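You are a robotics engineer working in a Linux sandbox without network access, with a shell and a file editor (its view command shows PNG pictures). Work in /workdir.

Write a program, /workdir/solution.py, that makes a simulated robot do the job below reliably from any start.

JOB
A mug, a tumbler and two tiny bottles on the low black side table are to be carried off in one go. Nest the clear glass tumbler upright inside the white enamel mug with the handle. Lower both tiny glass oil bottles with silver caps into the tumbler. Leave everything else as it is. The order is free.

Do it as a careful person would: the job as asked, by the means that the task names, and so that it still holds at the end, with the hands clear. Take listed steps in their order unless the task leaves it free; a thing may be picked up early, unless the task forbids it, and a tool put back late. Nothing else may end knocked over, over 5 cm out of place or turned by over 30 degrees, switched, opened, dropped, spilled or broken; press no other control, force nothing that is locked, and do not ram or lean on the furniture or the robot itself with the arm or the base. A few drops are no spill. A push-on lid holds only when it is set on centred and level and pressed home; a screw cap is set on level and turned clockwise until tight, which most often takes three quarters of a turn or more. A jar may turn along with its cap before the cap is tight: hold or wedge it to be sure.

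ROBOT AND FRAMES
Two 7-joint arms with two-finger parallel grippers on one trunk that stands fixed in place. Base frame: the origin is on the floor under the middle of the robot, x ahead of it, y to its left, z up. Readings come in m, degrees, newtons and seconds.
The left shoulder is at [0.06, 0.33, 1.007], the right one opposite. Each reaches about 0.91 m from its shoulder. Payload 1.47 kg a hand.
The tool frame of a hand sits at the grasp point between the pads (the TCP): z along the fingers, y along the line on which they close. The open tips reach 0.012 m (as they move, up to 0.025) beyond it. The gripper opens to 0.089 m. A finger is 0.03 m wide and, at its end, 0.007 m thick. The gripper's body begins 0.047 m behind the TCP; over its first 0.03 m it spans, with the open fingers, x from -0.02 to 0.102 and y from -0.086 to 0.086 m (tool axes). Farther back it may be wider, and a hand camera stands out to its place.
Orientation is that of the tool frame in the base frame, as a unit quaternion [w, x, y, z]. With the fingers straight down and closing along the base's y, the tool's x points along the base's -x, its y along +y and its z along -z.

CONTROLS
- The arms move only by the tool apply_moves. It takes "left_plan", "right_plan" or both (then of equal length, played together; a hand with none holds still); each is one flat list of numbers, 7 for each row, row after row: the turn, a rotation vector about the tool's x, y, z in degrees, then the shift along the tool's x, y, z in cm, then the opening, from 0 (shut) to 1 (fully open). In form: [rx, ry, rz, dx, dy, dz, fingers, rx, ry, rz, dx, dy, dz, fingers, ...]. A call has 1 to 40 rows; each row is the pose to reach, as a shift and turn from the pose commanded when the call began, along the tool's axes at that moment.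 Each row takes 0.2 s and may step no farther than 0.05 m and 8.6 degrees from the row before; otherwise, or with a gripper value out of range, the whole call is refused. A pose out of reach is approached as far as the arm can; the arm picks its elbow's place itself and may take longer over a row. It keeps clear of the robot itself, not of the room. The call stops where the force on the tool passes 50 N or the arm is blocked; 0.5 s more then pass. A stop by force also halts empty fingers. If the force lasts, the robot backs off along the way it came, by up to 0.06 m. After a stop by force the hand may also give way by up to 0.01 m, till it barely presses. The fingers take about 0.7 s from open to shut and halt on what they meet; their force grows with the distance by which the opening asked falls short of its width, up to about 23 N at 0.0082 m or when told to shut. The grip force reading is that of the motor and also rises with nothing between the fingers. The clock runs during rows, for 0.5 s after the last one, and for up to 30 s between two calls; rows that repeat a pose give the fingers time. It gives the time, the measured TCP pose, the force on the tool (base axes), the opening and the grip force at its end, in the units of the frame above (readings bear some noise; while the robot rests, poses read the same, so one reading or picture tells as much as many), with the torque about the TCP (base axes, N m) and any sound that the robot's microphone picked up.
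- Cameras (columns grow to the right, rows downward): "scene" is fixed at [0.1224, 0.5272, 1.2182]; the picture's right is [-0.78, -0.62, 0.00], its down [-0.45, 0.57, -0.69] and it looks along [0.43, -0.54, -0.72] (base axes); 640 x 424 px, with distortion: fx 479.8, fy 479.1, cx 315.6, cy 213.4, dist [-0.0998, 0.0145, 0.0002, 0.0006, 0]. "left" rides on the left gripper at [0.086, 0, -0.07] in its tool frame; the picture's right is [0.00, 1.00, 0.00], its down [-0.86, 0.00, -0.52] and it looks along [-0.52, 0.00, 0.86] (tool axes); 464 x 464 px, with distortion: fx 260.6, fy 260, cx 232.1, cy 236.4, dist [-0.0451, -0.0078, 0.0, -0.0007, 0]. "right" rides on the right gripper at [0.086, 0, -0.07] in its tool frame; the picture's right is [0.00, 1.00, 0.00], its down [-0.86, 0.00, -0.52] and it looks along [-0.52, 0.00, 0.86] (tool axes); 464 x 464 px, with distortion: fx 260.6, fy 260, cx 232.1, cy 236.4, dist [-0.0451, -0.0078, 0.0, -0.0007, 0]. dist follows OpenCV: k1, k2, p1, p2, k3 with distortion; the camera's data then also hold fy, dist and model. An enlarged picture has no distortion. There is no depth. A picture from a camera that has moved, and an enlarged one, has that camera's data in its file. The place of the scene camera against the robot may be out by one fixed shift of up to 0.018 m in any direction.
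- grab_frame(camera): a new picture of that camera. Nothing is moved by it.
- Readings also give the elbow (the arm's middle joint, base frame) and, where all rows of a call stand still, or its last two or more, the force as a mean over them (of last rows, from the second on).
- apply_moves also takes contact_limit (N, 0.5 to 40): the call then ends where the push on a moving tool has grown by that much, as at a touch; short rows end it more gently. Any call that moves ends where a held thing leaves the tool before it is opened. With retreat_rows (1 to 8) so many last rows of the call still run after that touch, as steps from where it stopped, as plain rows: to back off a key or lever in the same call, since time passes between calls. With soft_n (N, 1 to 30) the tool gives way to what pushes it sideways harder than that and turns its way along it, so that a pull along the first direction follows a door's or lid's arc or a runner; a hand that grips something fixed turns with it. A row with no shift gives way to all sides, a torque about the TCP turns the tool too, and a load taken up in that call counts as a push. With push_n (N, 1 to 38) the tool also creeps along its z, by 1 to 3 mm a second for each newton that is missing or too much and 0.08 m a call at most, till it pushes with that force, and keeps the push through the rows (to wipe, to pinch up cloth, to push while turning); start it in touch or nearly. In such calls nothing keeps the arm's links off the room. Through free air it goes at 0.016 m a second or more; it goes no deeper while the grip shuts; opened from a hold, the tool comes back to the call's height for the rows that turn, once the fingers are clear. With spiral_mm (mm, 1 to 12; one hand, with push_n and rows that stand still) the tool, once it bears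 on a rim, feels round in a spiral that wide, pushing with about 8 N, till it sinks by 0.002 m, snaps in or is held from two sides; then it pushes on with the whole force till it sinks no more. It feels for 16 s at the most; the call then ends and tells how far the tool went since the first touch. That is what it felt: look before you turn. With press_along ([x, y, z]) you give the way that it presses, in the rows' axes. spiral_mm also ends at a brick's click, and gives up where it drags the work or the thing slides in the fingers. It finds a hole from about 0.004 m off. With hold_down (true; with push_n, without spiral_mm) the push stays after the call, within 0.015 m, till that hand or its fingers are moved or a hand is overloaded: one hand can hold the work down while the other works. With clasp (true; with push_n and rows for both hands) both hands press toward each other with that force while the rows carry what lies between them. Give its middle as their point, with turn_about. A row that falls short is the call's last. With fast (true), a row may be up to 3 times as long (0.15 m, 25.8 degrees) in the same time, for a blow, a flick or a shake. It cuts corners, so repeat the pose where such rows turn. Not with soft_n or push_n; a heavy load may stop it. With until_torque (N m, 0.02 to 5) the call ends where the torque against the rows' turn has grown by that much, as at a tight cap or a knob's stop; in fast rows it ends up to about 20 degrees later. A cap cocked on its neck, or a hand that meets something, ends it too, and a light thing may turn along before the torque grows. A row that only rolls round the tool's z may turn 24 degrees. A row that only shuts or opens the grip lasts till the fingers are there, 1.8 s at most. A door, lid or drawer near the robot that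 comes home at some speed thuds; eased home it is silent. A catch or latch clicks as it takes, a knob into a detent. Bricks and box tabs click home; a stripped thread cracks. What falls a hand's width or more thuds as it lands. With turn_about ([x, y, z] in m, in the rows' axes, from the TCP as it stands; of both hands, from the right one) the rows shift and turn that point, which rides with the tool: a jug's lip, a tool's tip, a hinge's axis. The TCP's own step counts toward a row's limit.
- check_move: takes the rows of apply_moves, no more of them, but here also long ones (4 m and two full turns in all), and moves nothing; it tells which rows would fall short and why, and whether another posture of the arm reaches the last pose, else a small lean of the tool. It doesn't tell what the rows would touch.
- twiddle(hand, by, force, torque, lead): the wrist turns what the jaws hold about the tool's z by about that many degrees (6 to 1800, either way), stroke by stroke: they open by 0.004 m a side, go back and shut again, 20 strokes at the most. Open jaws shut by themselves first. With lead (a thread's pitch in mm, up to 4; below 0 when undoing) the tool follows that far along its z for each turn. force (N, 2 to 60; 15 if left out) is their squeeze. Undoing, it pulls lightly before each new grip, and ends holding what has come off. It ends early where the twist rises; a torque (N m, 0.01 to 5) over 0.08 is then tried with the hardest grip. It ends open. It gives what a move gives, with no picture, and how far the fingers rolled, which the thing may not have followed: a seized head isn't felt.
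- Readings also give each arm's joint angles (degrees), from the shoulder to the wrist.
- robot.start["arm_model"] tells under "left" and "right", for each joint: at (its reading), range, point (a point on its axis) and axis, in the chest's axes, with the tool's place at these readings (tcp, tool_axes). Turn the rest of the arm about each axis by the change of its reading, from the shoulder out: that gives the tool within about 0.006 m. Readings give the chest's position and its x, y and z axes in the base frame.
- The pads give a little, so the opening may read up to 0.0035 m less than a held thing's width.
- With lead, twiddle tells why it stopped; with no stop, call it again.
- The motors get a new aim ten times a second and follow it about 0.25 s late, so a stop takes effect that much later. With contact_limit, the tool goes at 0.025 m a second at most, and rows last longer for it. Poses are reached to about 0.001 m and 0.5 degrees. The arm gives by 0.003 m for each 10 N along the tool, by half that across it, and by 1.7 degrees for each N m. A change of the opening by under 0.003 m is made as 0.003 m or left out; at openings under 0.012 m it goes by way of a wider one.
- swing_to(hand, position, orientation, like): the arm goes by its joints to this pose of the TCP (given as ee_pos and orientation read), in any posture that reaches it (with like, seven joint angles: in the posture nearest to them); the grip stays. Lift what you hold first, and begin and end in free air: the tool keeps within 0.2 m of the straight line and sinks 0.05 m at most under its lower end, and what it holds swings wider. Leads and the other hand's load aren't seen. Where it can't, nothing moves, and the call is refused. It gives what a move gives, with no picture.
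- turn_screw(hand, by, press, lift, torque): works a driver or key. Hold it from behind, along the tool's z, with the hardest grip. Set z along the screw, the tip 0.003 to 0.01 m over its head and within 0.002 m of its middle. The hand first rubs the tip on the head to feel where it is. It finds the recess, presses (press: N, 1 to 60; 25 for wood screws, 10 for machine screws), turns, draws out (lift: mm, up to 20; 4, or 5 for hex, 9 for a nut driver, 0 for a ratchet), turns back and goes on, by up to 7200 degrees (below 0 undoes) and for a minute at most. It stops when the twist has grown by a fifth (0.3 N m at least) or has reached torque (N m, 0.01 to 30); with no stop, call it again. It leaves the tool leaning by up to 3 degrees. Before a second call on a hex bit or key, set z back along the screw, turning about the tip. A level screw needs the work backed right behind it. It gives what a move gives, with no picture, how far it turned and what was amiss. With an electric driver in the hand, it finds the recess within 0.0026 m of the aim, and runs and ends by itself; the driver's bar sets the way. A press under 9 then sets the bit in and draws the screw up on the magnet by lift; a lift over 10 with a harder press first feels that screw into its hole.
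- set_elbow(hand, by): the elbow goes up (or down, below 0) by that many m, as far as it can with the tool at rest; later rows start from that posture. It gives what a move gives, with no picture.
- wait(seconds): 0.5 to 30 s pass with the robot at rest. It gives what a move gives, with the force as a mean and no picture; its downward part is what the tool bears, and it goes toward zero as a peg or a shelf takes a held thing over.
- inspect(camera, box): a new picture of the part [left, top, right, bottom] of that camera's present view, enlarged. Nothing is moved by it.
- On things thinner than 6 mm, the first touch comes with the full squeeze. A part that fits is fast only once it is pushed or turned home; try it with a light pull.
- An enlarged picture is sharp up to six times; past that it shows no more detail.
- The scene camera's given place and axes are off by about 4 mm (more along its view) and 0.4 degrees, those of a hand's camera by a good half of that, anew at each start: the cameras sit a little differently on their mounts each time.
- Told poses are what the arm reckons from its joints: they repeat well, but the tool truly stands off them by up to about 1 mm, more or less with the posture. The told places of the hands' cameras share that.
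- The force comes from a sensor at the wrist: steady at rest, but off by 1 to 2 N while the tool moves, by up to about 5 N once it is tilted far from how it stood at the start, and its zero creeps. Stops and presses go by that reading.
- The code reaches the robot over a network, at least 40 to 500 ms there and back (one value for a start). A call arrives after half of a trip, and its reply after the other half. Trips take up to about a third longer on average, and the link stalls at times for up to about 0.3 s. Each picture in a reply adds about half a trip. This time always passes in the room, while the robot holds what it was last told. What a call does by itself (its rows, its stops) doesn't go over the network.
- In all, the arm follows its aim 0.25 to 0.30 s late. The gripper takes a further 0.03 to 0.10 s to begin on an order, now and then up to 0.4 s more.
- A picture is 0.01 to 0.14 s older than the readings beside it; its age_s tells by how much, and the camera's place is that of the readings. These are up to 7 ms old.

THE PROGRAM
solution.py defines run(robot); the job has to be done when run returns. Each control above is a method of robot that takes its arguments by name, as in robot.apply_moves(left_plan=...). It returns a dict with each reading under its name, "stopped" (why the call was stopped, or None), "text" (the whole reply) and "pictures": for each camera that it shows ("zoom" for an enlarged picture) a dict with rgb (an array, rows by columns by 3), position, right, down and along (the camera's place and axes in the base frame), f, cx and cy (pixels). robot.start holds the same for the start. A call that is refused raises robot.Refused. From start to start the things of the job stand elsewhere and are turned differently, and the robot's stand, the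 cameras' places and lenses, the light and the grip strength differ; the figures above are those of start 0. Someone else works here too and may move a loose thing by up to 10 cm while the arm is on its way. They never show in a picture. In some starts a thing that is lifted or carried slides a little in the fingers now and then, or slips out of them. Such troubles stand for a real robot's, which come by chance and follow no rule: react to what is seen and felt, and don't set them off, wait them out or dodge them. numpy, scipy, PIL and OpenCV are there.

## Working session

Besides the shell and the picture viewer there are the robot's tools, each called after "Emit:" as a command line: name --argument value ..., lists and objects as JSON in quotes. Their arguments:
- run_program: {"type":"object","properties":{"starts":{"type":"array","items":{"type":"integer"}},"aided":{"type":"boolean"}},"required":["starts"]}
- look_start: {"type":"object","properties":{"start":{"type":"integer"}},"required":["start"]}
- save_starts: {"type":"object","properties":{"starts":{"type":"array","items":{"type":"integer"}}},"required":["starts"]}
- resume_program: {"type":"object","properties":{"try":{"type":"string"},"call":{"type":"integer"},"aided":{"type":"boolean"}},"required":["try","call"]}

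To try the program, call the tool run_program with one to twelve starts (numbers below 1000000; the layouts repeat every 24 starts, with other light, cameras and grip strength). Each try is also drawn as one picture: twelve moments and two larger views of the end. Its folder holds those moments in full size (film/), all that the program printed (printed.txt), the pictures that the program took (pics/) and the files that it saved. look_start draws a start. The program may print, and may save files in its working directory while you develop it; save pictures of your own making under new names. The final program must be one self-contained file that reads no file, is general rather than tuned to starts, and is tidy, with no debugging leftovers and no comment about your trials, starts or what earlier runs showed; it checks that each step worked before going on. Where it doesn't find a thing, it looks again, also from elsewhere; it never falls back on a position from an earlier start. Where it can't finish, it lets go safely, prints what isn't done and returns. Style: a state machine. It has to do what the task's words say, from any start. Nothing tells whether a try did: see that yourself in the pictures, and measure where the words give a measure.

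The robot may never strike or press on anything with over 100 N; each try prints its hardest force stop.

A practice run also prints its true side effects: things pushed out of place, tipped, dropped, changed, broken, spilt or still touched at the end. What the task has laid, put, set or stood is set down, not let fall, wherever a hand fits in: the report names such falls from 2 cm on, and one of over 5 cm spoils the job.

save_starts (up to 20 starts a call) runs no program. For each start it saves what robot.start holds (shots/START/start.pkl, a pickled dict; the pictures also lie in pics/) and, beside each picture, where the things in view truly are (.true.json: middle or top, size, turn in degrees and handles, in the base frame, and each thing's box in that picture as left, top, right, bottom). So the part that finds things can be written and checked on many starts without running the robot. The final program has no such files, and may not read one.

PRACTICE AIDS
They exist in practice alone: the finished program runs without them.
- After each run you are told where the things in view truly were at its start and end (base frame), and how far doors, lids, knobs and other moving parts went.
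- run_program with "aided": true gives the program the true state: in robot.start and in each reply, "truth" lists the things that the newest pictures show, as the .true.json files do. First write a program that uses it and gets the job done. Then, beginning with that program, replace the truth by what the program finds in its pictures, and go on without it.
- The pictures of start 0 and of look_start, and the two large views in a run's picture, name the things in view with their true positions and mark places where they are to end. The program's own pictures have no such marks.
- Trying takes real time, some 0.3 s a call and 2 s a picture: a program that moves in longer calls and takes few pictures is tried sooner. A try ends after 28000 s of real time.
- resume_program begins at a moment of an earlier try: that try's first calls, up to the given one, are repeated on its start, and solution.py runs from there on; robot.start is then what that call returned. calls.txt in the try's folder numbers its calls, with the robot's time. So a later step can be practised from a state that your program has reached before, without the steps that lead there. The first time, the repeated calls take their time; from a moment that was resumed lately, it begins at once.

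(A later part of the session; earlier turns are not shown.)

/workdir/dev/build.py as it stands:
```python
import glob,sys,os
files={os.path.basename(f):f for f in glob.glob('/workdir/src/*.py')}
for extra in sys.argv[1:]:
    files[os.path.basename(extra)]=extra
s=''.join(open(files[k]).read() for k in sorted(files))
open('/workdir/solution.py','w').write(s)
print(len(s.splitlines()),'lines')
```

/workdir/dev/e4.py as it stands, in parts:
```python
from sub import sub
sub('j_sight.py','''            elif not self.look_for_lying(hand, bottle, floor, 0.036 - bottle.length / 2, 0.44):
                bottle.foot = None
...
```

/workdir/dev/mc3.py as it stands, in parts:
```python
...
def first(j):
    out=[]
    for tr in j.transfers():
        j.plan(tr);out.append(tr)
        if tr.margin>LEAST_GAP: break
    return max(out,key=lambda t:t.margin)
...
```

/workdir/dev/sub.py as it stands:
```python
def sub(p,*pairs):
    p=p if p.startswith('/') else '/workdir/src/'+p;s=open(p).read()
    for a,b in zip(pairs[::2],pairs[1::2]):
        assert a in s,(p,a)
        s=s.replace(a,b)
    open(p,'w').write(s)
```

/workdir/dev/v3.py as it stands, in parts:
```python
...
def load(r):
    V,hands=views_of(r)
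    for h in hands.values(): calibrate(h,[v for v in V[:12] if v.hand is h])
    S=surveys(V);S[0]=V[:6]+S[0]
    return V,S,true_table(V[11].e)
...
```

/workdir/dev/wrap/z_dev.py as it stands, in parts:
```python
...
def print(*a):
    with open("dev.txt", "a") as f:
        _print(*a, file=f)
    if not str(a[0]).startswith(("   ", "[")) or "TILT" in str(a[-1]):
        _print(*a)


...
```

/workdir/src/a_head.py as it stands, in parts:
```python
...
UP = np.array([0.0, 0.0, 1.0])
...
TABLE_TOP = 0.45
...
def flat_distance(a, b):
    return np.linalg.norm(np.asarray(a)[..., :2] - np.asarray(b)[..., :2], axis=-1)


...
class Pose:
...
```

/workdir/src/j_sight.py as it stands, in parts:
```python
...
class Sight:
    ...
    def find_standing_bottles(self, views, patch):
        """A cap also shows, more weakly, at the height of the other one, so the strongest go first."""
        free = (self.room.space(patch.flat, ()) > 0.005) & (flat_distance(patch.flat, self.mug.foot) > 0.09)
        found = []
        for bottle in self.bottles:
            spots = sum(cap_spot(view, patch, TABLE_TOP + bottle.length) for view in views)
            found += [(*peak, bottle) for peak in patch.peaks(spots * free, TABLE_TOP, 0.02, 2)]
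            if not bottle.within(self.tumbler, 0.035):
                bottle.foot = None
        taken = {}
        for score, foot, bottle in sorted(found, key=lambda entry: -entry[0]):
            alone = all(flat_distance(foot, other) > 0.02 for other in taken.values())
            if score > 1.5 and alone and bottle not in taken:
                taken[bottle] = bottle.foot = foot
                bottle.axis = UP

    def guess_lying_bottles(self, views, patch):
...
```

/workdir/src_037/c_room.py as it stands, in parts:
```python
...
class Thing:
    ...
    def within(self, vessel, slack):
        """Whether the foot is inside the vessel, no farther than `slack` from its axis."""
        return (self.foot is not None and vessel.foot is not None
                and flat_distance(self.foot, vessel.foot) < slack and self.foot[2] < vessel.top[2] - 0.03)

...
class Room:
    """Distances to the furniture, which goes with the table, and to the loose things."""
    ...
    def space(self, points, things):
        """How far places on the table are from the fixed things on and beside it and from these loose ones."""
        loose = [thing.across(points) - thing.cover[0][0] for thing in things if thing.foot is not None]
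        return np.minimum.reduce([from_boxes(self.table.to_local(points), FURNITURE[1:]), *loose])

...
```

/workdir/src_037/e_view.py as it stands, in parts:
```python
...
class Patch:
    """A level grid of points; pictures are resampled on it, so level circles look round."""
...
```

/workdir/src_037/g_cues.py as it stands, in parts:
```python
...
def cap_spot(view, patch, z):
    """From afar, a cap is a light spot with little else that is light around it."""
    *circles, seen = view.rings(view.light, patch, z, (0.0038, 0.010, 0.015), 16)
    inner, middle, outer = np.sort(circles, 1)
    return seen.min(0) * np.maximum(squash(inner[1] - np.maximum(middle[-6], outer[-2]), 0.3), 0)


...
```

```bash
cd /workdir; cat src/k_job.py
```

```text
# ---------------------------------------------------------------- the job

ROOMY = 0.007           # a margin beyond which no better plan is looked for
SQUEEZE = 0.009         # asked under a thing's width for the full grip
TWISTS = (0, 13, 6.5, -6.5)
DEEPEST_TIPS = 0.0566   # how far the shut fingers fit into the tumbler; opened, they fit less far
OFF_MIDDLE = 0.017      # where a bottle stands in the tumbler
SKEWS = (0, 10, 20, 90, 30, 80, 40, 70, 50, 60)
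MOST_SETBACKS = 14
MOST_CHOICES = 40
# Points on the table (x, y) that each hand looks at, and from which side (degrees from straight out).
SURVEY = {"left": ((0.30, 0.15, -100), (0.14, 0.14, 0), (0.20, 0.22, 100)),
          "right": ((0.35, 0.10, -100), (0.47, 0.10, 0), (0.42, 0.18, 100))}


@dataclass
class Transfer:
    """What is to be picked up, how it may be gripped and where it may go."""
    thing: Thing
    grasps: list            # tool poses
    width: float            # of the part that is gripped
    opening: float          # of the fingers while they close in and draw back
    carry_height: float     # of the thing's foot
    aims: object            # tool axes -> [(place for the thing's foot, merit of that place)]
    finish: object          # the state that sets it down
    into: tuple = ()        # what it goes into, and what else is in there
    likings: object = 0.0   # added to the merits of the grasps
    # Filled in by planning:
    margin: float = -np.inf  # the least room that the plan leaves
    hand: Hand = None
    posture: np.ndarray = None
    grasp: Pose = None
    way: list = None        # from the lifted grasp to over the aim


@dataclass
class Load:
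    """What a hand holds, its foot in the tool's frame and the opening on it."""
    thing: Thing
    offset: np.ndarray
    opening: float


class Job:
    """The state machine. Each state is a method that returns the next state, or None at the end."""

    def __init__(self, robot):
        readings = dict(robot.start)
        self.hands = [Hand(name, robot, readings) for name in ("left", "right")]
        self.things = the_things()
        self.mug, self.tumbler, self.tall, self.short = self.things[:4]
        self.room = Room(None, self.things)
        self.planner = Planner(self.room)
        self.sight = Sight(self.hands, self.room)
        self.transfer = None
        self.resting = set()
        self.setbacks = self.choices = 0

    def run(self):
        state = self.orient
        while state:
            try:
                state = state()
            except Trouble as trouble:
                print(f"{state.__name__}: {trouble}")
                self.setbacks += 1
                state = self.recover if self.setbacks < MOST_SETBACKS else self.give_up

    @property
    def hand(self):
        """The hand that does the present transfer."""
        return self.transfer.hand

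    # ------------------------------------------------------------ states: looking and choosing

    def orient(self):
        views = []
        for hand in self.hands:
            hand.move(Pose(at_height(hand.pose.p, 0.96), hand.pose.R))
            views.append(hand.wide_view())
            rolled = hand.joints
            rolled[6] -= np.copysign(np.radians((160, 110, 60)[self.setbacks % 3]), rolled[6])
            hand.swing(rolled)
            views.append(hand.wide_view())
        self.sight.find_table(views)
        return self.survey

    def survey(self):
        views = []
        for hand in self.hands[::-1]:
            self.use(hand)
            hand.set_fingers(FULL_OPEN)
            for x, y, side in SURVEY[hand.name][::1 if hand.joints[6] < 0 else -1]:
                self.go_to_viewpoint(hand, self.room.on_table(x, y), side + (0, 0, 35, -35)[self.setbacks % 4])
                views.append(hand.wide_view())
        self.sight.find_things(views)
        return self.check if self.sight.nested() else self.choose

    def choose(self):
        """Take up the first transfer that leaves enough room, else the one that leaves the most."""
        self.choices += 1
        if self.choices > MOST_CHOICES:
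            return self.give_up
        planned = []
        for transfer in self.transfers():
            planned.append(self.plan(transfer))
            if transfer.margin > LEAST_GAP:
                break
        if not planned:
            return self.check
        best = max(planned, key=lambda transfer: transfer.margin)
        if best.hand is None:
            raise Trouble(f"no hand can take the {best.thing.name} to where it belongs")
        self.transfer = best
        return self.approach

    def check(self):
        """The two rims show apart from aside; the bottles in the tumbler show from straight above."""
        hand = self.go_to_look(self.tumbler.top, slant=33)
        self.confirm(hand, self.mug)
        if not self.sight.confirm(hand, self.tumbler):
            self.tumbler.foot = None
            raise Trouble("the tumbler is not seen in the mug")
        self.sight.look_into(self.go_to_look(self.tumbler.top))
        return self.search if self.waiting() else self.leave

    def search(self):
        """Look from close above at each place where a missing bottle may lie."""
        while self.sight.guesses:
            bottle, place = self.sight.guesses.pop(0)
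            if bottle.foot is None and self.room.space(place, self.sight.bottles) > 0:
                self.sight.look_for_lying(self.go_to_look(place), bottle, place)
        if all(bottle.foot is None for bottle in self.waiting()):
            raise Trouble(f"the {self.waiting()[0].name} is not seen")
        return self.choose

    def leave(self):
        for hand in self.hands:
            self.rest(hand)
        print("The tumbler is nested in the mug and both bottles are in the tumbler.")
        return None

    # ------------------------------------------------------------ states: one transfer

    def approach(self):
        transfer, hand, thing = self.transfer, self.hand, self.transfer.thing
        self.use(hand)
        self.swing(hand, transfer.posture)
        hand.asked = transfer.opening
        hand.move(transfer.grasp.backed(LOOK_BACK))
        foot, axis = thing.foot, thing.axis
        self.confirm(hand, thing)
        if flat_distance(thing.foot, foot) > 0.005 or thing.axis @ axis < 0.985:
            return self.choose
        transfer.grasp = transfer.grasp.shifted(thing.foot - foot)
        return self.grip

    def grip(self):
        transfer, hand, thing = self.transfer, self.hand, self.transfer.thing
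        hand.settle(transfer.grasp.backed(LOOK_BACK - 0.01))
        if hand.feel(transfer.grasp, 0.005, 4.0):
            raise Trouble(f"the fingers met something on their way to the {thing.name}")
        hand.settle(transfer.grasp)
        hand.set_fingers(transfer.width - SQUEEZE)
        widest = transfer.opening - 0.007 if thing.lying else transfer.width + 0.002
        if not transfer.width - 0.0045 < hand.opening < widest:
            raise Trouble(f"the fingers did not close on the {thing.name} as they should")
        hand.load = Load(thing, hand.pose.to_local(thing.foot), hand.opening)
        hand.move(Pose(at_height(transfer.grasp.p, transfer.way[0].p[2]), transfer.grasp.R), 0.012)
        return self.carry

    def carry(self):
        transfer, hand = self.transfer, self.hand
        hand.travel(transfer.way[1:])
        hand.move(transfer.way[-1])
        return transfer.finish if self.aim_confirmed() else self.seek

    def seek(self):
        """The mug is not where it was: look for it from here, then from where the load was taken."""
        transfer, hand = self.transfer, self.hand
        self.setbacks += 1
        for way in (transfer.way[-1:], transfer.way[::-1]):
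            hand.travel(way)
            if self.setbacks < MOST_SETBACKS and self.sight.find_mug_again(hand):
                onward = self.route(hand, transfer, way[-1], hand.joints, hand.load.offset)[0]
                if onward:
                    hand.travel(onward)
                    transfer.way = transfer.way[:len(transfer.way) + 1 - len(way)] + onward
                    if self.aim_confirmed():
                        return transfer.finish
                    break
        raise Trouble("the mug is not where it was")

    def enter(self):
        """A tumbler that rubs on the mug's wall may catch on it; a small stir centres the mug round it."""
        self.sight.follow_slide(self.hand)
        hand, mouth = self.hand, self.placing(self.mug.top - 0.010 * UP)
        hand.settle(mouth.shifted(0.014 * UP))
        if not hand.feel(mouth, 0.003, 4.0):
            for sense in (1, -1, 1):
                hand.settle(mouth)
                hand.travel([mouth.shifted(0.002 * heading(sense * yaw)) for yaw in range(0, 390, 30)] + [mouth])
                if not hand.creep(mouth.p[2] - 0.009):
                    return self.seat
        raise Trouble("the tumbler does not go into the mug")

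    def seat(self):
        """Neither the tumbler nor the mug is quite round, so the tumbler sinks deepest at some turns only."""
        hand, foot = self.hand, self.mug.foot + NESTED_FOOT * UP
        turns = [self.placing(foot, twist).R for twist in TWISTS]
        free, heights = [hand.weigh()], []

        def over_seat(R, rise=WEDGE + 0.005):
            return Pose(foot + rise * UP - R @ hand.load.offset, R)

        def sinks(R, near):
            """Whether the tumbler, turned so, comes this near to its seat; if not, it is drawn up again."""
            hand.settle(over_seat(R))
            hand.creep(over_seat(R, 0.004).p[2], free)
            self.sight.follow_slide(hand)
            heights.append(hand.pose.to_base(hand.load.offset)[2] - foot[2])
            if heights[-1] > near:
                hand.move(hand.pose.shifted(0.004 * UP))
                for _ in range(10):     # the mug may cling to the tumbler for a moment
                    if hand.weigh() > np.median(free) - LIGHT_TOUCH:
                        break
                hand.move(over_seat(R))
            return heights[-1] <= near

        self.sight.follow_slide(hand)
        if hand.feel(over_seat(turns[0]), 0.003, 4.0) or not (
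                any(sinks(R, 0.007) for R in turns)
                or sinks(turns[np.argmin(heights)], 0.014 + 0.002 * self.setbacks)):
            raise Trouble("the tumbler does not sink to its seat")
        hand.follow(poses_between(hand.pose, hand.pose.shifted(-0.010 * UP), 0.001, 2), contact_limit=5.0)
        self.let_go(FULL_OPEN)
        self.confirm(hand, self.tumbler)
        self.confirm(hand, self.mug)
        return self.choose

    def stand(self):
        self.set_down()
        self.confirm(self.hand, self.transfer.thing)
        return self.choose

    def lower(self):
        transfer, hand = self.transfer, self.hand
        floor = self.placing(transfer.aims(hand.pose.R)[0][0])
        deepest = self.tumbler.top[2] - DEEPEST_TIPS + 0.6 * transfer.width + tip_reach(hand.opening)
        hand.settle(Pose(at_height(floor.p, hand.pose.p[2]), floor.R))
        if not hand.feel(Pose(at_height(floor.p, max(floor.p[2] + 0.006, deepest)), floor.R), 0.003, 3.0):
            hand.creep(max(floor.p[2] - 0.005, deepest))
        self.let_go(transfer.width + 0.005)
        hand.asked = FULL_OPEN
        hand.move(hand.pose.backed(0.05))
        return self.check

    # ------------------------------------------------------------ states: after a setback

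    def recover(self):
        if self.room.table is None:
            return self.orient
        self.clear_hand()
        return self.survey

    def give_up(self):
        try:
            self.clear_hand()
            for hand in self.hands if self.room.table else ():
                self.rest(hand)
        except Trouble as trouble:
            print(f"give_up: {trouble}")
        undone = ["nesting the tumbler in the mug"] * (not self.sight.nested())
        undone += [f"lowering the {bottle.name} into the tumbler" for bottle in self.waiting()]
        print("Not done:", "; ".join(undone) or "the last check")
        return None

    def clear_hand(self):
        """Break off the transfer: put back what is held, open the fingers and draw back."""
        if self.transfer is None:
            return
        transfer, hand = self.transfer, self.hand
        if hand.load:
            hand.move(Pose(at_height(hand.pose.p, transfer.way[0].p[2]), hand.pose.R), 0.005)
            here = np.argmin([flat_distance(pose.p, hand.pose.p) + 0.002 * angle_between(pose.R, hand.pose.R)
                              for pose in transfer.way])
            hand.move(transfer.way[here])
            hand.travel(transfer.way[here::-1])
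            self.set_down()
        elif hand.asked < transfer.width + 0.001:
            hand.set_fingers(transfer.opening)
            hand.move(hand.pose.backed(LOOK_BACK), 0.01)
        self.transfer = None

    # ------------------------------------------------------------ what is where

    def waiting(self):
        """The bottles that are not in the tumbler yet."""
        return [bottle for bottle in (self.tall, self.short) if not bottle.within(self.tumbler, 0.035)]

    def confirm(self, hand, thing):
        if not self.sight.confirm(hand, thing):
            raise Trouble(f"the {thing.name} is not where it was")

    def aim_confirmed(self):
        """Whether the vessels that the load goes into are where they were."""
        return all(self.sight.confirm(self.hand, vessel) for vessel in (self.mug, self.tumbler)
                   if vessel in self.transfer.into)

    def nearest_hand(self, point):
        return min(self.hands, key=lambda hand: flat_distance(hand.arm.shoulder, point))

    # ------------------------------------------------------------ the transfers

    def transfers(self):
        """The transfers that would take the job further, the most welcome first."""
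        if not self.sight.nested():
            yield self.nesting()
            spots = self.free_spots(self.tumbler)
            if all(flat_distance(spot, self.tumbler.foot) > 0.008 for spot, _ in spots):
                yield self.freeing(spots)
            return
        for bottle in sorted(self.waiting(), key=lambda bottle: bottle.lying):
            if bottle.foot is not None:
                yield self.lowering(bottle)
                spots = self.free_spots(bottle)
                for skew in SKEWS if bottle.lying else (0,):
                    yield self.fetching(bottle, spots, skew)

    def nesting(self):
        """The transfer of the tumbler, taken by its outside, into the mug."""
        slants = list(itertools.product(range(0, 360, 10), (0, -12, 12)))
        tips = self.tumbler.top - GRIP_DEPTH * UP
        grasps = [Pose(tips, tool_axes(*slant)).backed(tip_reach(0.079)) for slant in slants]
        return Transfer(self.tumbler, grasps, 0.080, FULL_OPEN, self.mug.top[2] + GRIP_DEPTH,
                        lambda R: [(self.mug.foot + NESTED_FOOT * UP, 0.0)], self.enter, (self.mug,),
                        np.array([-0.003 * bool(tilt) for _, tilt in slants]))

    def freeing(self, spots):
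        """The transfer of the tumbler, taken with slanted fingers, from beside something tall to a free spot."""
        slants = list(itertools.product(range(0, 360, 10), (-30, -25, -18, 18, 45, 55)))
        tips = self.tumbler.top - GRIP_DEPTH * UP
        grasps = [Pose(tips, tool_axes(*slant)).backed(tip_reach(0.079) - 0.008) for slant in slants]
        return Transfer(self.tumbler, grasps, 0.080, FULL_OPEN, TABLE_TOP + 0.045, lambda R: spots, self.stand,
                        likings=np.array([6e-4 * min(tilt + 18, 0) for _, tilt in slants]))

    def fetching(self, bottle, spots, skew):
        """The transfer of a bottle, taken by its body with slanted fingers, to a free spot.
        A lying one is taken `skew` degrees off square, which asks for a wider opening."""
        if bottle.lying:
            yaws = bearing(bottle.axis) + np.add.outer([skew, -skew], [0, 180]).ravel()
            grasps = [Pose(bottle.foot + (0.003 + 0.013 * np.sin(np.radians(tilt))) * UP, tool_axes(yaw, tilt))
                      .backed(tip_reach(0.024)) for yaw in yaws for tilt in range(0, 56, 11)]
        else:
            grasps = [Pose(bottle.foot + bottle.body_grip * UP, tool_axes(yaw, tilt)).backed(tip_reach(0.024) - 0.008)
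                      for yaw in range(0, 360, 5) for tilt in (35, 45, 55)]
        opening = heading(skew) @ [0.024, bottle.length, 0] + 0.009
        return Transfer(bottle, grasps, 0.024, opening, TABLE_TOP + 0.012, lambda R: spots, self.stand)

    def lowering(self, bottle):
        """The transfer of a bottle, taken from above, to one side of the tumbler, clear of the other bottle."""
        if bottle.lying:
            yaws = bearing(bottle.axis) + np.array([0, 180])
            tips, width, off_middle = 0.006, 0.024, 0.026 - bottle.length / 2
        else:
            yaws = np.arange(0, 360, 15)
            tips, width, off_middle = bottle.cap_grip, 0.016, OFF_MIDDLE
        other = self.tall if bottle is self.short else self.short
        side = 1 if bottle is self.short else -1
        second = other not in self.waiting()

        def astray(yaw):
            """By how many degrees a tool at this yaw misses the side that the other bottle leaves free."""
            free = bearing(side * (self.tumbler.foot - other.foot)) if second else yaw
            return np.abs((yaw - free + 180) % 360 - 180)

        def aims(R):
            yaw = bearing(R[:, 0])
            return [(self.tumbler.foot + GLASS_FLOOR * UP + side * off_middle * heading(yaw), -6e-4 * astray(yaw))]

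        tcp = bottle.foot + (tips + tip_reach(width)) * UP
        grasps = [Pose(tcp - 0.4 * side * off_middle * heading(yaw), tool_axes(yaw)) for yaw in yaws]
        return Transfer(bottle, grasps, width, 0.034, self.tumbler.top[2] + 0.012, aims, self.lower,
                        (self.tumbler, self.mug) + (other,) * second, -6e-4 * np.maximum(astray(yaws) - 75, 0))

    def free_spots(self, thing):
        """Bare places on the table where the hand that reaches the mug could take the thing from above."""
        needed, opening, height = (0.052, FULL_OPEN, 0.087) if thing is self.tumbler else (0.025, 0.034, 0.047)
        spots = np.array([self.room.on_table(x, y) for x in np.arange(0.05, 0.5, 0.025)
                          for y in np.arange(0.055, 0.2, 0.025)])
        others = [other for other in self.things if other is not self.tumbler]
        space = np.minimum(self.sight.bare_around(spots), self.room.space(spots, others) - 0.015)
        spots, space = spots[space > needed], space[space > needed]
        if not len(spots):
            return []
        hand = self.nearest_hand(self.mug.foot)
        poses = [Pose(spot + height * UP, tool_axes(yaw)) for spot in spots for yaw in range(0, 360, 30)]
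        merit = self.planner.approaches(hand, poses, hand_spheres(opening), (thing,))[0].reshape(len(spots), -1).max(1)
        liking = merit + 0.2 * np.minimum(space - needed, 0.025) + 0.1 * np.minimum(self.room.from_edge(spots), 0.1)
        return [(spots[k], liking[k]) for k in np.flatnonzero(merit > ROOMY + 0.004)]

    def route(self, hand, transfer, start, joints, offset):
        """The level way from the lifted pose to over the best aim, and the least margin on it."""
        thing = transfer.thing
        finals, wishes = [], []
        for spin in range(-SPINS, SPINS + 1, 15):
            R = turn(UP, spin) @ start.R
            for foot, wish in transfer.aims(R):
                finals.append(Pose(foot - R @ offset, R))
                wishes.append(wish)
        if not finals:
            return None, -np.inf
        merits = wishes + self.planner.approaches(hand, finals, hand_spheres(transfer.opening),
                                                  (thing, *transfer.into), joints[2])[0]
        possible = np.flatnonzero(merits > -np.inf)
        if not len(possible):
            return None, -np.inf
        goals = [Pose(at_height(finals[k].p, start.p[2]), finals[k].R) for k in possible]
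        held = Pose(thing.foot - start.R @ offset, start.R).to_local(thing.sphere_centres())
        shape = np.vstack([hand_spheres(transfer.width), np.column_stack([held, np.full(len(held), HELD_SPHERE)])])
        load = Load(thing, offset, transfer.width)
        return self.planner.level_way(hand, start, joints, goals, merits[possible], shape, load)

    def plan(self, transfer):
        """Settle on the hand and the grasp that leave the most room over the whole transfer."""
        thing, options = transfer.thing, []
        for hand, swivel in itertools.product(self.hands, (0.0, 0.4, -0.4, 0.75, -0.75)):
            merit, joints = self.planner.approaches(hand, transfer.grasps, hand_spheres(transfer.opening),
                                                    (thing,), swivel)
            liking = transfer.likings - 0.0005 * np.abs(joints - hand.joints).max(1) - 0.004 * abs(swivel)
            options += [(merit[k] + liking[k], merit[k], hand, transfer.grasps[k], joints[k])
                        for k in np.argsort(-merit - liking)[:3] if merit[k] > -np.inf]
        for _, merit, hand, grasp, joints in sorted(options, key=lambda option: -option[0]):
            if merit > transfer.margin + 0.002:
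                lifted = grasp.shifted((transfer.carry_height - thing.foot[2]) * UP)
                there, reached = hand.arm.solve(lifted.p[None], lifted.R[None], joints[None])
                if reached[0]:
                    way, margin = self.route(hand, transfer, lifted, there[0], grasp.to_local(thing.foot))
                    if min(merit, margin) > transfer.margin:
                        transfer.margin, transfer.way = min(merit, margin), [lifted, *way]
                        transfer.hand, transfer.grasp, transfer.posture = hand, grasp, joints
            if transfer.margin > ROOMY:
                break
        return transfer

    # ------------------------------------------------------------ moving the empty hand

    def swing(self, hand, joints):
        other = self.hands[hand is self.hands[0]]
        shape = hand_spheres(hand.opening)
        if self.planner.gaps(hand, hand.joints[None], shape)[0] < SWING_GAP:
            ends, gap = self.planner.ways_out(hand, hand.joints[None], shape)
            if gap[0] > -np.inf:
                hand.move(hand.arm.pose(ends[0]))
        way = self.planner.swing_way(hand, joints, other)
        if way is None:
            raise Trouble(f"no clear way for the {hand.name} arm")
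        self.resting.discard(hand)
        for goal in way:
            start = hand.joints
            if np.abs(goal - start).max() > 0.02:
                pieces = int(np.abs(goal - start)[:6].max() / np.radians(60)) + 1
                for k in range(1, pieces + 1):
                    hand.swing(start + (goal - start) * k / pieces)

    def swing_to_best(self, hand, poses, wishes):
        p, R = np.array([pose.p for pose in poses]), np.array([pose.R for pose in poses])
        joints, gap = self.planner.postures(hand, p, R, hand_spheres(FULL_OPEN))
        merit = np.where(gap > SWING_GAP, np.minimum(gap, 2 * SWING_GAP) + wishes, -np.inf)
        if not np.isfinite(merit.max()):
            raise Trouble(f"the {hand.name} hand finds no free pose")
        self.swing(hand, joints[merit.argmax()])

    def rest(self, hand):
        if hand not in self.resting:
            wish = 0 if hand.name == "left" else -30
            yaws = wish + np.arange(-45, 46, 15)
            poses = [Pose(at_height(hand.arm.shoulder + 0.31 * heading(yaw), 0.95), tool_axes(yaw)) for yaw in yaws]
            self.swing_to_best(hand, poses, -1e-5 * np.abs(yaws - wish))
            self.resting.add(hand)

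    def use(self, hand):
        """Get the other hand out of the way."""
        self.rest(self.hands[hand is self.hands[0]])

    def go_to_viewpoint(self, hand, target, side):
        """Look down on a point, with the camera turned by about `side` from straight out."""
        poses, wishes = [], []
        for off, tilt, distance in itertools.product(range(-60, 61, 15), (10, 20, 30, 40, 50), (0.38, 0.44, 0.5)):
            R = tool_axes(bearing(target - hand.arm.shoulder) + side + off, tilt)
            poses.append(Pose(target - R @ (hand.camera.p + distance * hand.camera.R[:, 2]), R))
            wishes.append(-2e-4 * (abs(off) + abs(tilt - 25)) - 0.1 * distance)
        self.swing_to_best(hand, poses, np.array(wishes))

    def go_to_look(self, target, slant=0):
        """Bring the nearer hand's camera close over a point, `slant` degrees aside. Returns that hand."""
        hand = self.nearest_hand(target)
        self.use(hand)
        poses, wishes = [], []
        for yaw, tilt, distance in itertools.product(range(0, 360, 15), range(0, 35 - slant, 15), (0.2, 0.3, 0.4)):
            R = tool_axes(yaw, tilt)
            eye = target - distance * tool_axes(yaw, -slant)[:, 2]
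            poses.append(Pose(eye - R @ hand.camera.p, R))
            wishes.append(-1e-4 * angle_between(R, hand.pose.R) - 0.3 * distance)
        self.swing_to_best(hand, poses, np.array(wishes))
        return hand

    # ------------------------------------------------------------ setting down

    def placing(self, foot, twist=0.0):
        """The tool's pose that brings the load's foot to this place, with the load upright."""
        grasp, hand = self.transfer.grasp, self.hand
        R = turn(UP, bearing((hand.pose.R @ grasp.R.T)[:, 0]) + twist) @ grasp.R
        return Pose(foot - R @ hand.load.offset, R)

    def set_down(self):
        """Stand the load on the table right under the hand."""
        hand = self.hand
        down = self.placing(at_height(hand.pose.to_base(hand.load.offset), TABLE_TOP))
        if not (hand.feel(down.shifted(0.004 * UP), 0.003, 4.0) or hand.creep(down.p[2] - 0.006)):
            print(f"the {hand.load.thing.name} is let go without a touch")
        self.let_go(self.transfer.opening)

    def let_go(self, opening):
        hand = self.hand
        hand.load.thing.foot = hand.pose.to_base(hand.load.offset)
        hand.load = None
        hand.set_fingers(opening)
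        hand.move(hand.pose.backed(LOOK_BACK), 0.01)


def run(robot):
    Job(robot).run()
```

```bash
cd /workdir/dev; cat > e.py <<'EOF'
from sub import sub
sub('j_sight.py',
'''        """A cap also shows, more weakly, at the height of the other one, so the strongest go first."""
        free = (self.room.space(patch.flat, ()) > 0.005) & (flat_distance(patch.flat, self.mug.foot) > 0.09)
        found = []
        for bottle in self.bottles:
            spots = sum(cap_spot(view, patch, TABLE_TOP + bottle.length) for view in views)
            found += [(*peak, bottle) for peak in patch.peaks(spots * free, TABLE_TOP, 0.02, 2)]
            if not bottle.within(self.tumbler, 0.035):
                bottle.foot = None
        taken = {}
        for score, foot, bottle in sorted(found, key=lambda entry: -entry[0]):
            alone = all(flat_distance(foot, other) > 0.02 for other in taken.values())
            if score > 1.5 and alone and bottle not in taken:
                taken[bottle] = bottle.foot = foot
                bottle.axis = UP
''',
'''        """A cap also shows, more weakly, at the height of the other one, so the best pair of places is taken."""
        free = (self.room.space(patch.flat, ()) > 0.005) & (flat_distance(patch.flat, self.mug.foot) > 0.09)
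        options = []
        for bottle in self.bottles:
            spots = sum(cap_spot(view, patch, TABLE_TOP + bottle.length) for view in views)
            peaks = patch.peaks(spots * free, TABLE_TOP, 0.02, 2)
            inside = bottle.within(self.tumbler, 0.035)
            options.append([(score - 0.6 * inside, foot) for score, foot in peaks if score > 1.5] + [(0.0, None)])
            if not inside:
                bottle.foot = None
        pairs = [(score + other_score, (foot, other)) for (score, foot), (other_score, other) in
                 itertools.product(*options) if foot is None or other is None or flat_distance(foot, other) > 0.02]
        for bottle, foot in zip(self.bottles, max(pairs, key=lambda pair: pair[0])[1]):
            if foot is not None:
                bottle.foot, bottle.axis = foot, UP
''')
EOF
cat sub.py; PYTHONPATH=. python3 e.py
cat > h4.py <<'EOF'
from data2 import *
import itertools
D=pickle.load(open('/tmp/caps.pkl','rb'))
names=('tall bottle','short bottle')
res={'greedy':[], 'joint':[]}
for d in D:
    T=Pose(*d['T']);patch=Patch(T,(0,0),(0.55,0.33),0.00125);K=d['K'];room=Room(T,[])
    free=(room.space(patch.flat,())>0.005)&(flat_distance(patch.flat,K['mug'][0])>0.09)
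    P=[patch.peaks(sum(m.astype(np.float32) for m in ms)*free,TABLE_TOP,0.02,2) for ms in d['maps']]
    st=[K[n][1]<10 and abs(K[n][0][2]-0.45)<0.003 for n in names]
    ins=[flat_distance(K[n][0],K['mug'][0])<0.04 for n in names]
    taken={}
    for s,f,b in sorted([(s,f,b) for b in (0,1) for s,f in P[b]],key=lambda e:-e[0]):
        if s>1.5 and b not in taken and all(flat_distance(f,o)>0.02 for o in taken.values()): taken[b]=f
    g=(taken.get(0),taken.get(1))
    options=[[(s-0.6*ins[b],f) for s,f in P[b] if s>1.5]+[(0.0,None)] for b in (0,1)]
    pairs=[(s+t,(f,o)) for (s,f),(t,o) in itertools.product(*options) if f is None or o is None or flat_distance(f,o)>0.02]
    j=max(pairs,key=lambda p:p[0])[1]
    for nm,r in(('greedy',g),('joint',j)):
        for b in(0,1):
            if r[b] is None:
                if st[b]: res[nm].append(('miss',d['run'],d['k'],b))
            elif not st[b] or flat_distance(r[b],K[names[b]][0])>0.012: res[nm].append(('wrong',d['run'],d['k'],b,st,ins))
for k,v in res.items():
    print(k,len(v))
    for x in v: print('  ',x)
EOF
python3 h4.py
```

```text
def sub(p,*pairs):
    p=p if p.startswith('/') else '/workdir/src/'+p;s=open(p).read()
    for a,b in zip(pairs[::2],pairs[1::2]):
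        assert a in s,(p,a)
        s=s.replace(a,b)
    open(p,'w').write(s)
greedy 9
   ('wrong', '020_start135', 2, 0, [False, np.True_], [np.False_, np.False_])
   ('miss', '020_start135', 2, 1)
   ('wrong', '020_start135', 10, 0, [False, np.True_], [np.False_, np.False_])
   ('wrong', '020_start135', 10, 1, [False, np.True_], [np.False_, np.False_])
   ('wrong', '023_start179', 1, 1, [np.False_, False], [np.True_, np.False_])
   ('miss', '041_start330', 1, 1)
   ('wrong', '041_start330', 2, 0, [np.True_, np.True_], [np.False_, np.False_])
   ('miss', '041_start330', 2, 1)
   ('miss', '041_start330', 3, 1)
joint 7
   ('wrong', '020_start135', 2, 0, [False, np.True_], [np.False_, np.False_])
   ('miss', '020_start135', 2, 1)
   ('wrong', '020_start135', 10, 0, [False, np.True_], [np.False_, np.False_])
   ('wrong', '020_start135', 10, 1, [False, np.True_], [np.False_, np.False_])
   ('wrong', '023_start179', 1, 1, [np.False_, False], [np.True_, np.False_])
   ('miss', '041_start330', 1, 1)
   ('miss', '041_start330', 3, 1)
```

```bash
cd /workdir/dev; python3 build.py; cd ..; awk 'length>120' solution.py | wc -l; grep -n -i -E "pickle|open\(|truth|import os|np\.save|imwrite" solution.py; python3 -m pyflakes solution.py 2>/dev/null; cd dev; timeout 500 python3 fake.py 0 2>&1 | tail -15
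```

```text
1660 lines
0
=== start 0
  plan tumbler enter left 0.02 -75 0 [ 24  43   0 114   0  23 -96]
  plan tall bottle stand right 0.0061 80 45 [ 15  69  -7 117 -26 -53   4]
the tall bottle is let go without a touch
  plan tall bottle lower left 0.012 60 0 [ 24  39   1 130  -2  11  41]
  plan short bottle stand right 0.0129 50 45 [ 19  70   6 116  19 -53  -4]
the short bottle is let go without a touch
  plan short bottle lower left 0.012 45 0 [ 33  44   0 123   0  13  33]
The tumbler is nested in the mug and both bottles are in the tumbler.
213 15.1 least link gap 25.8
```

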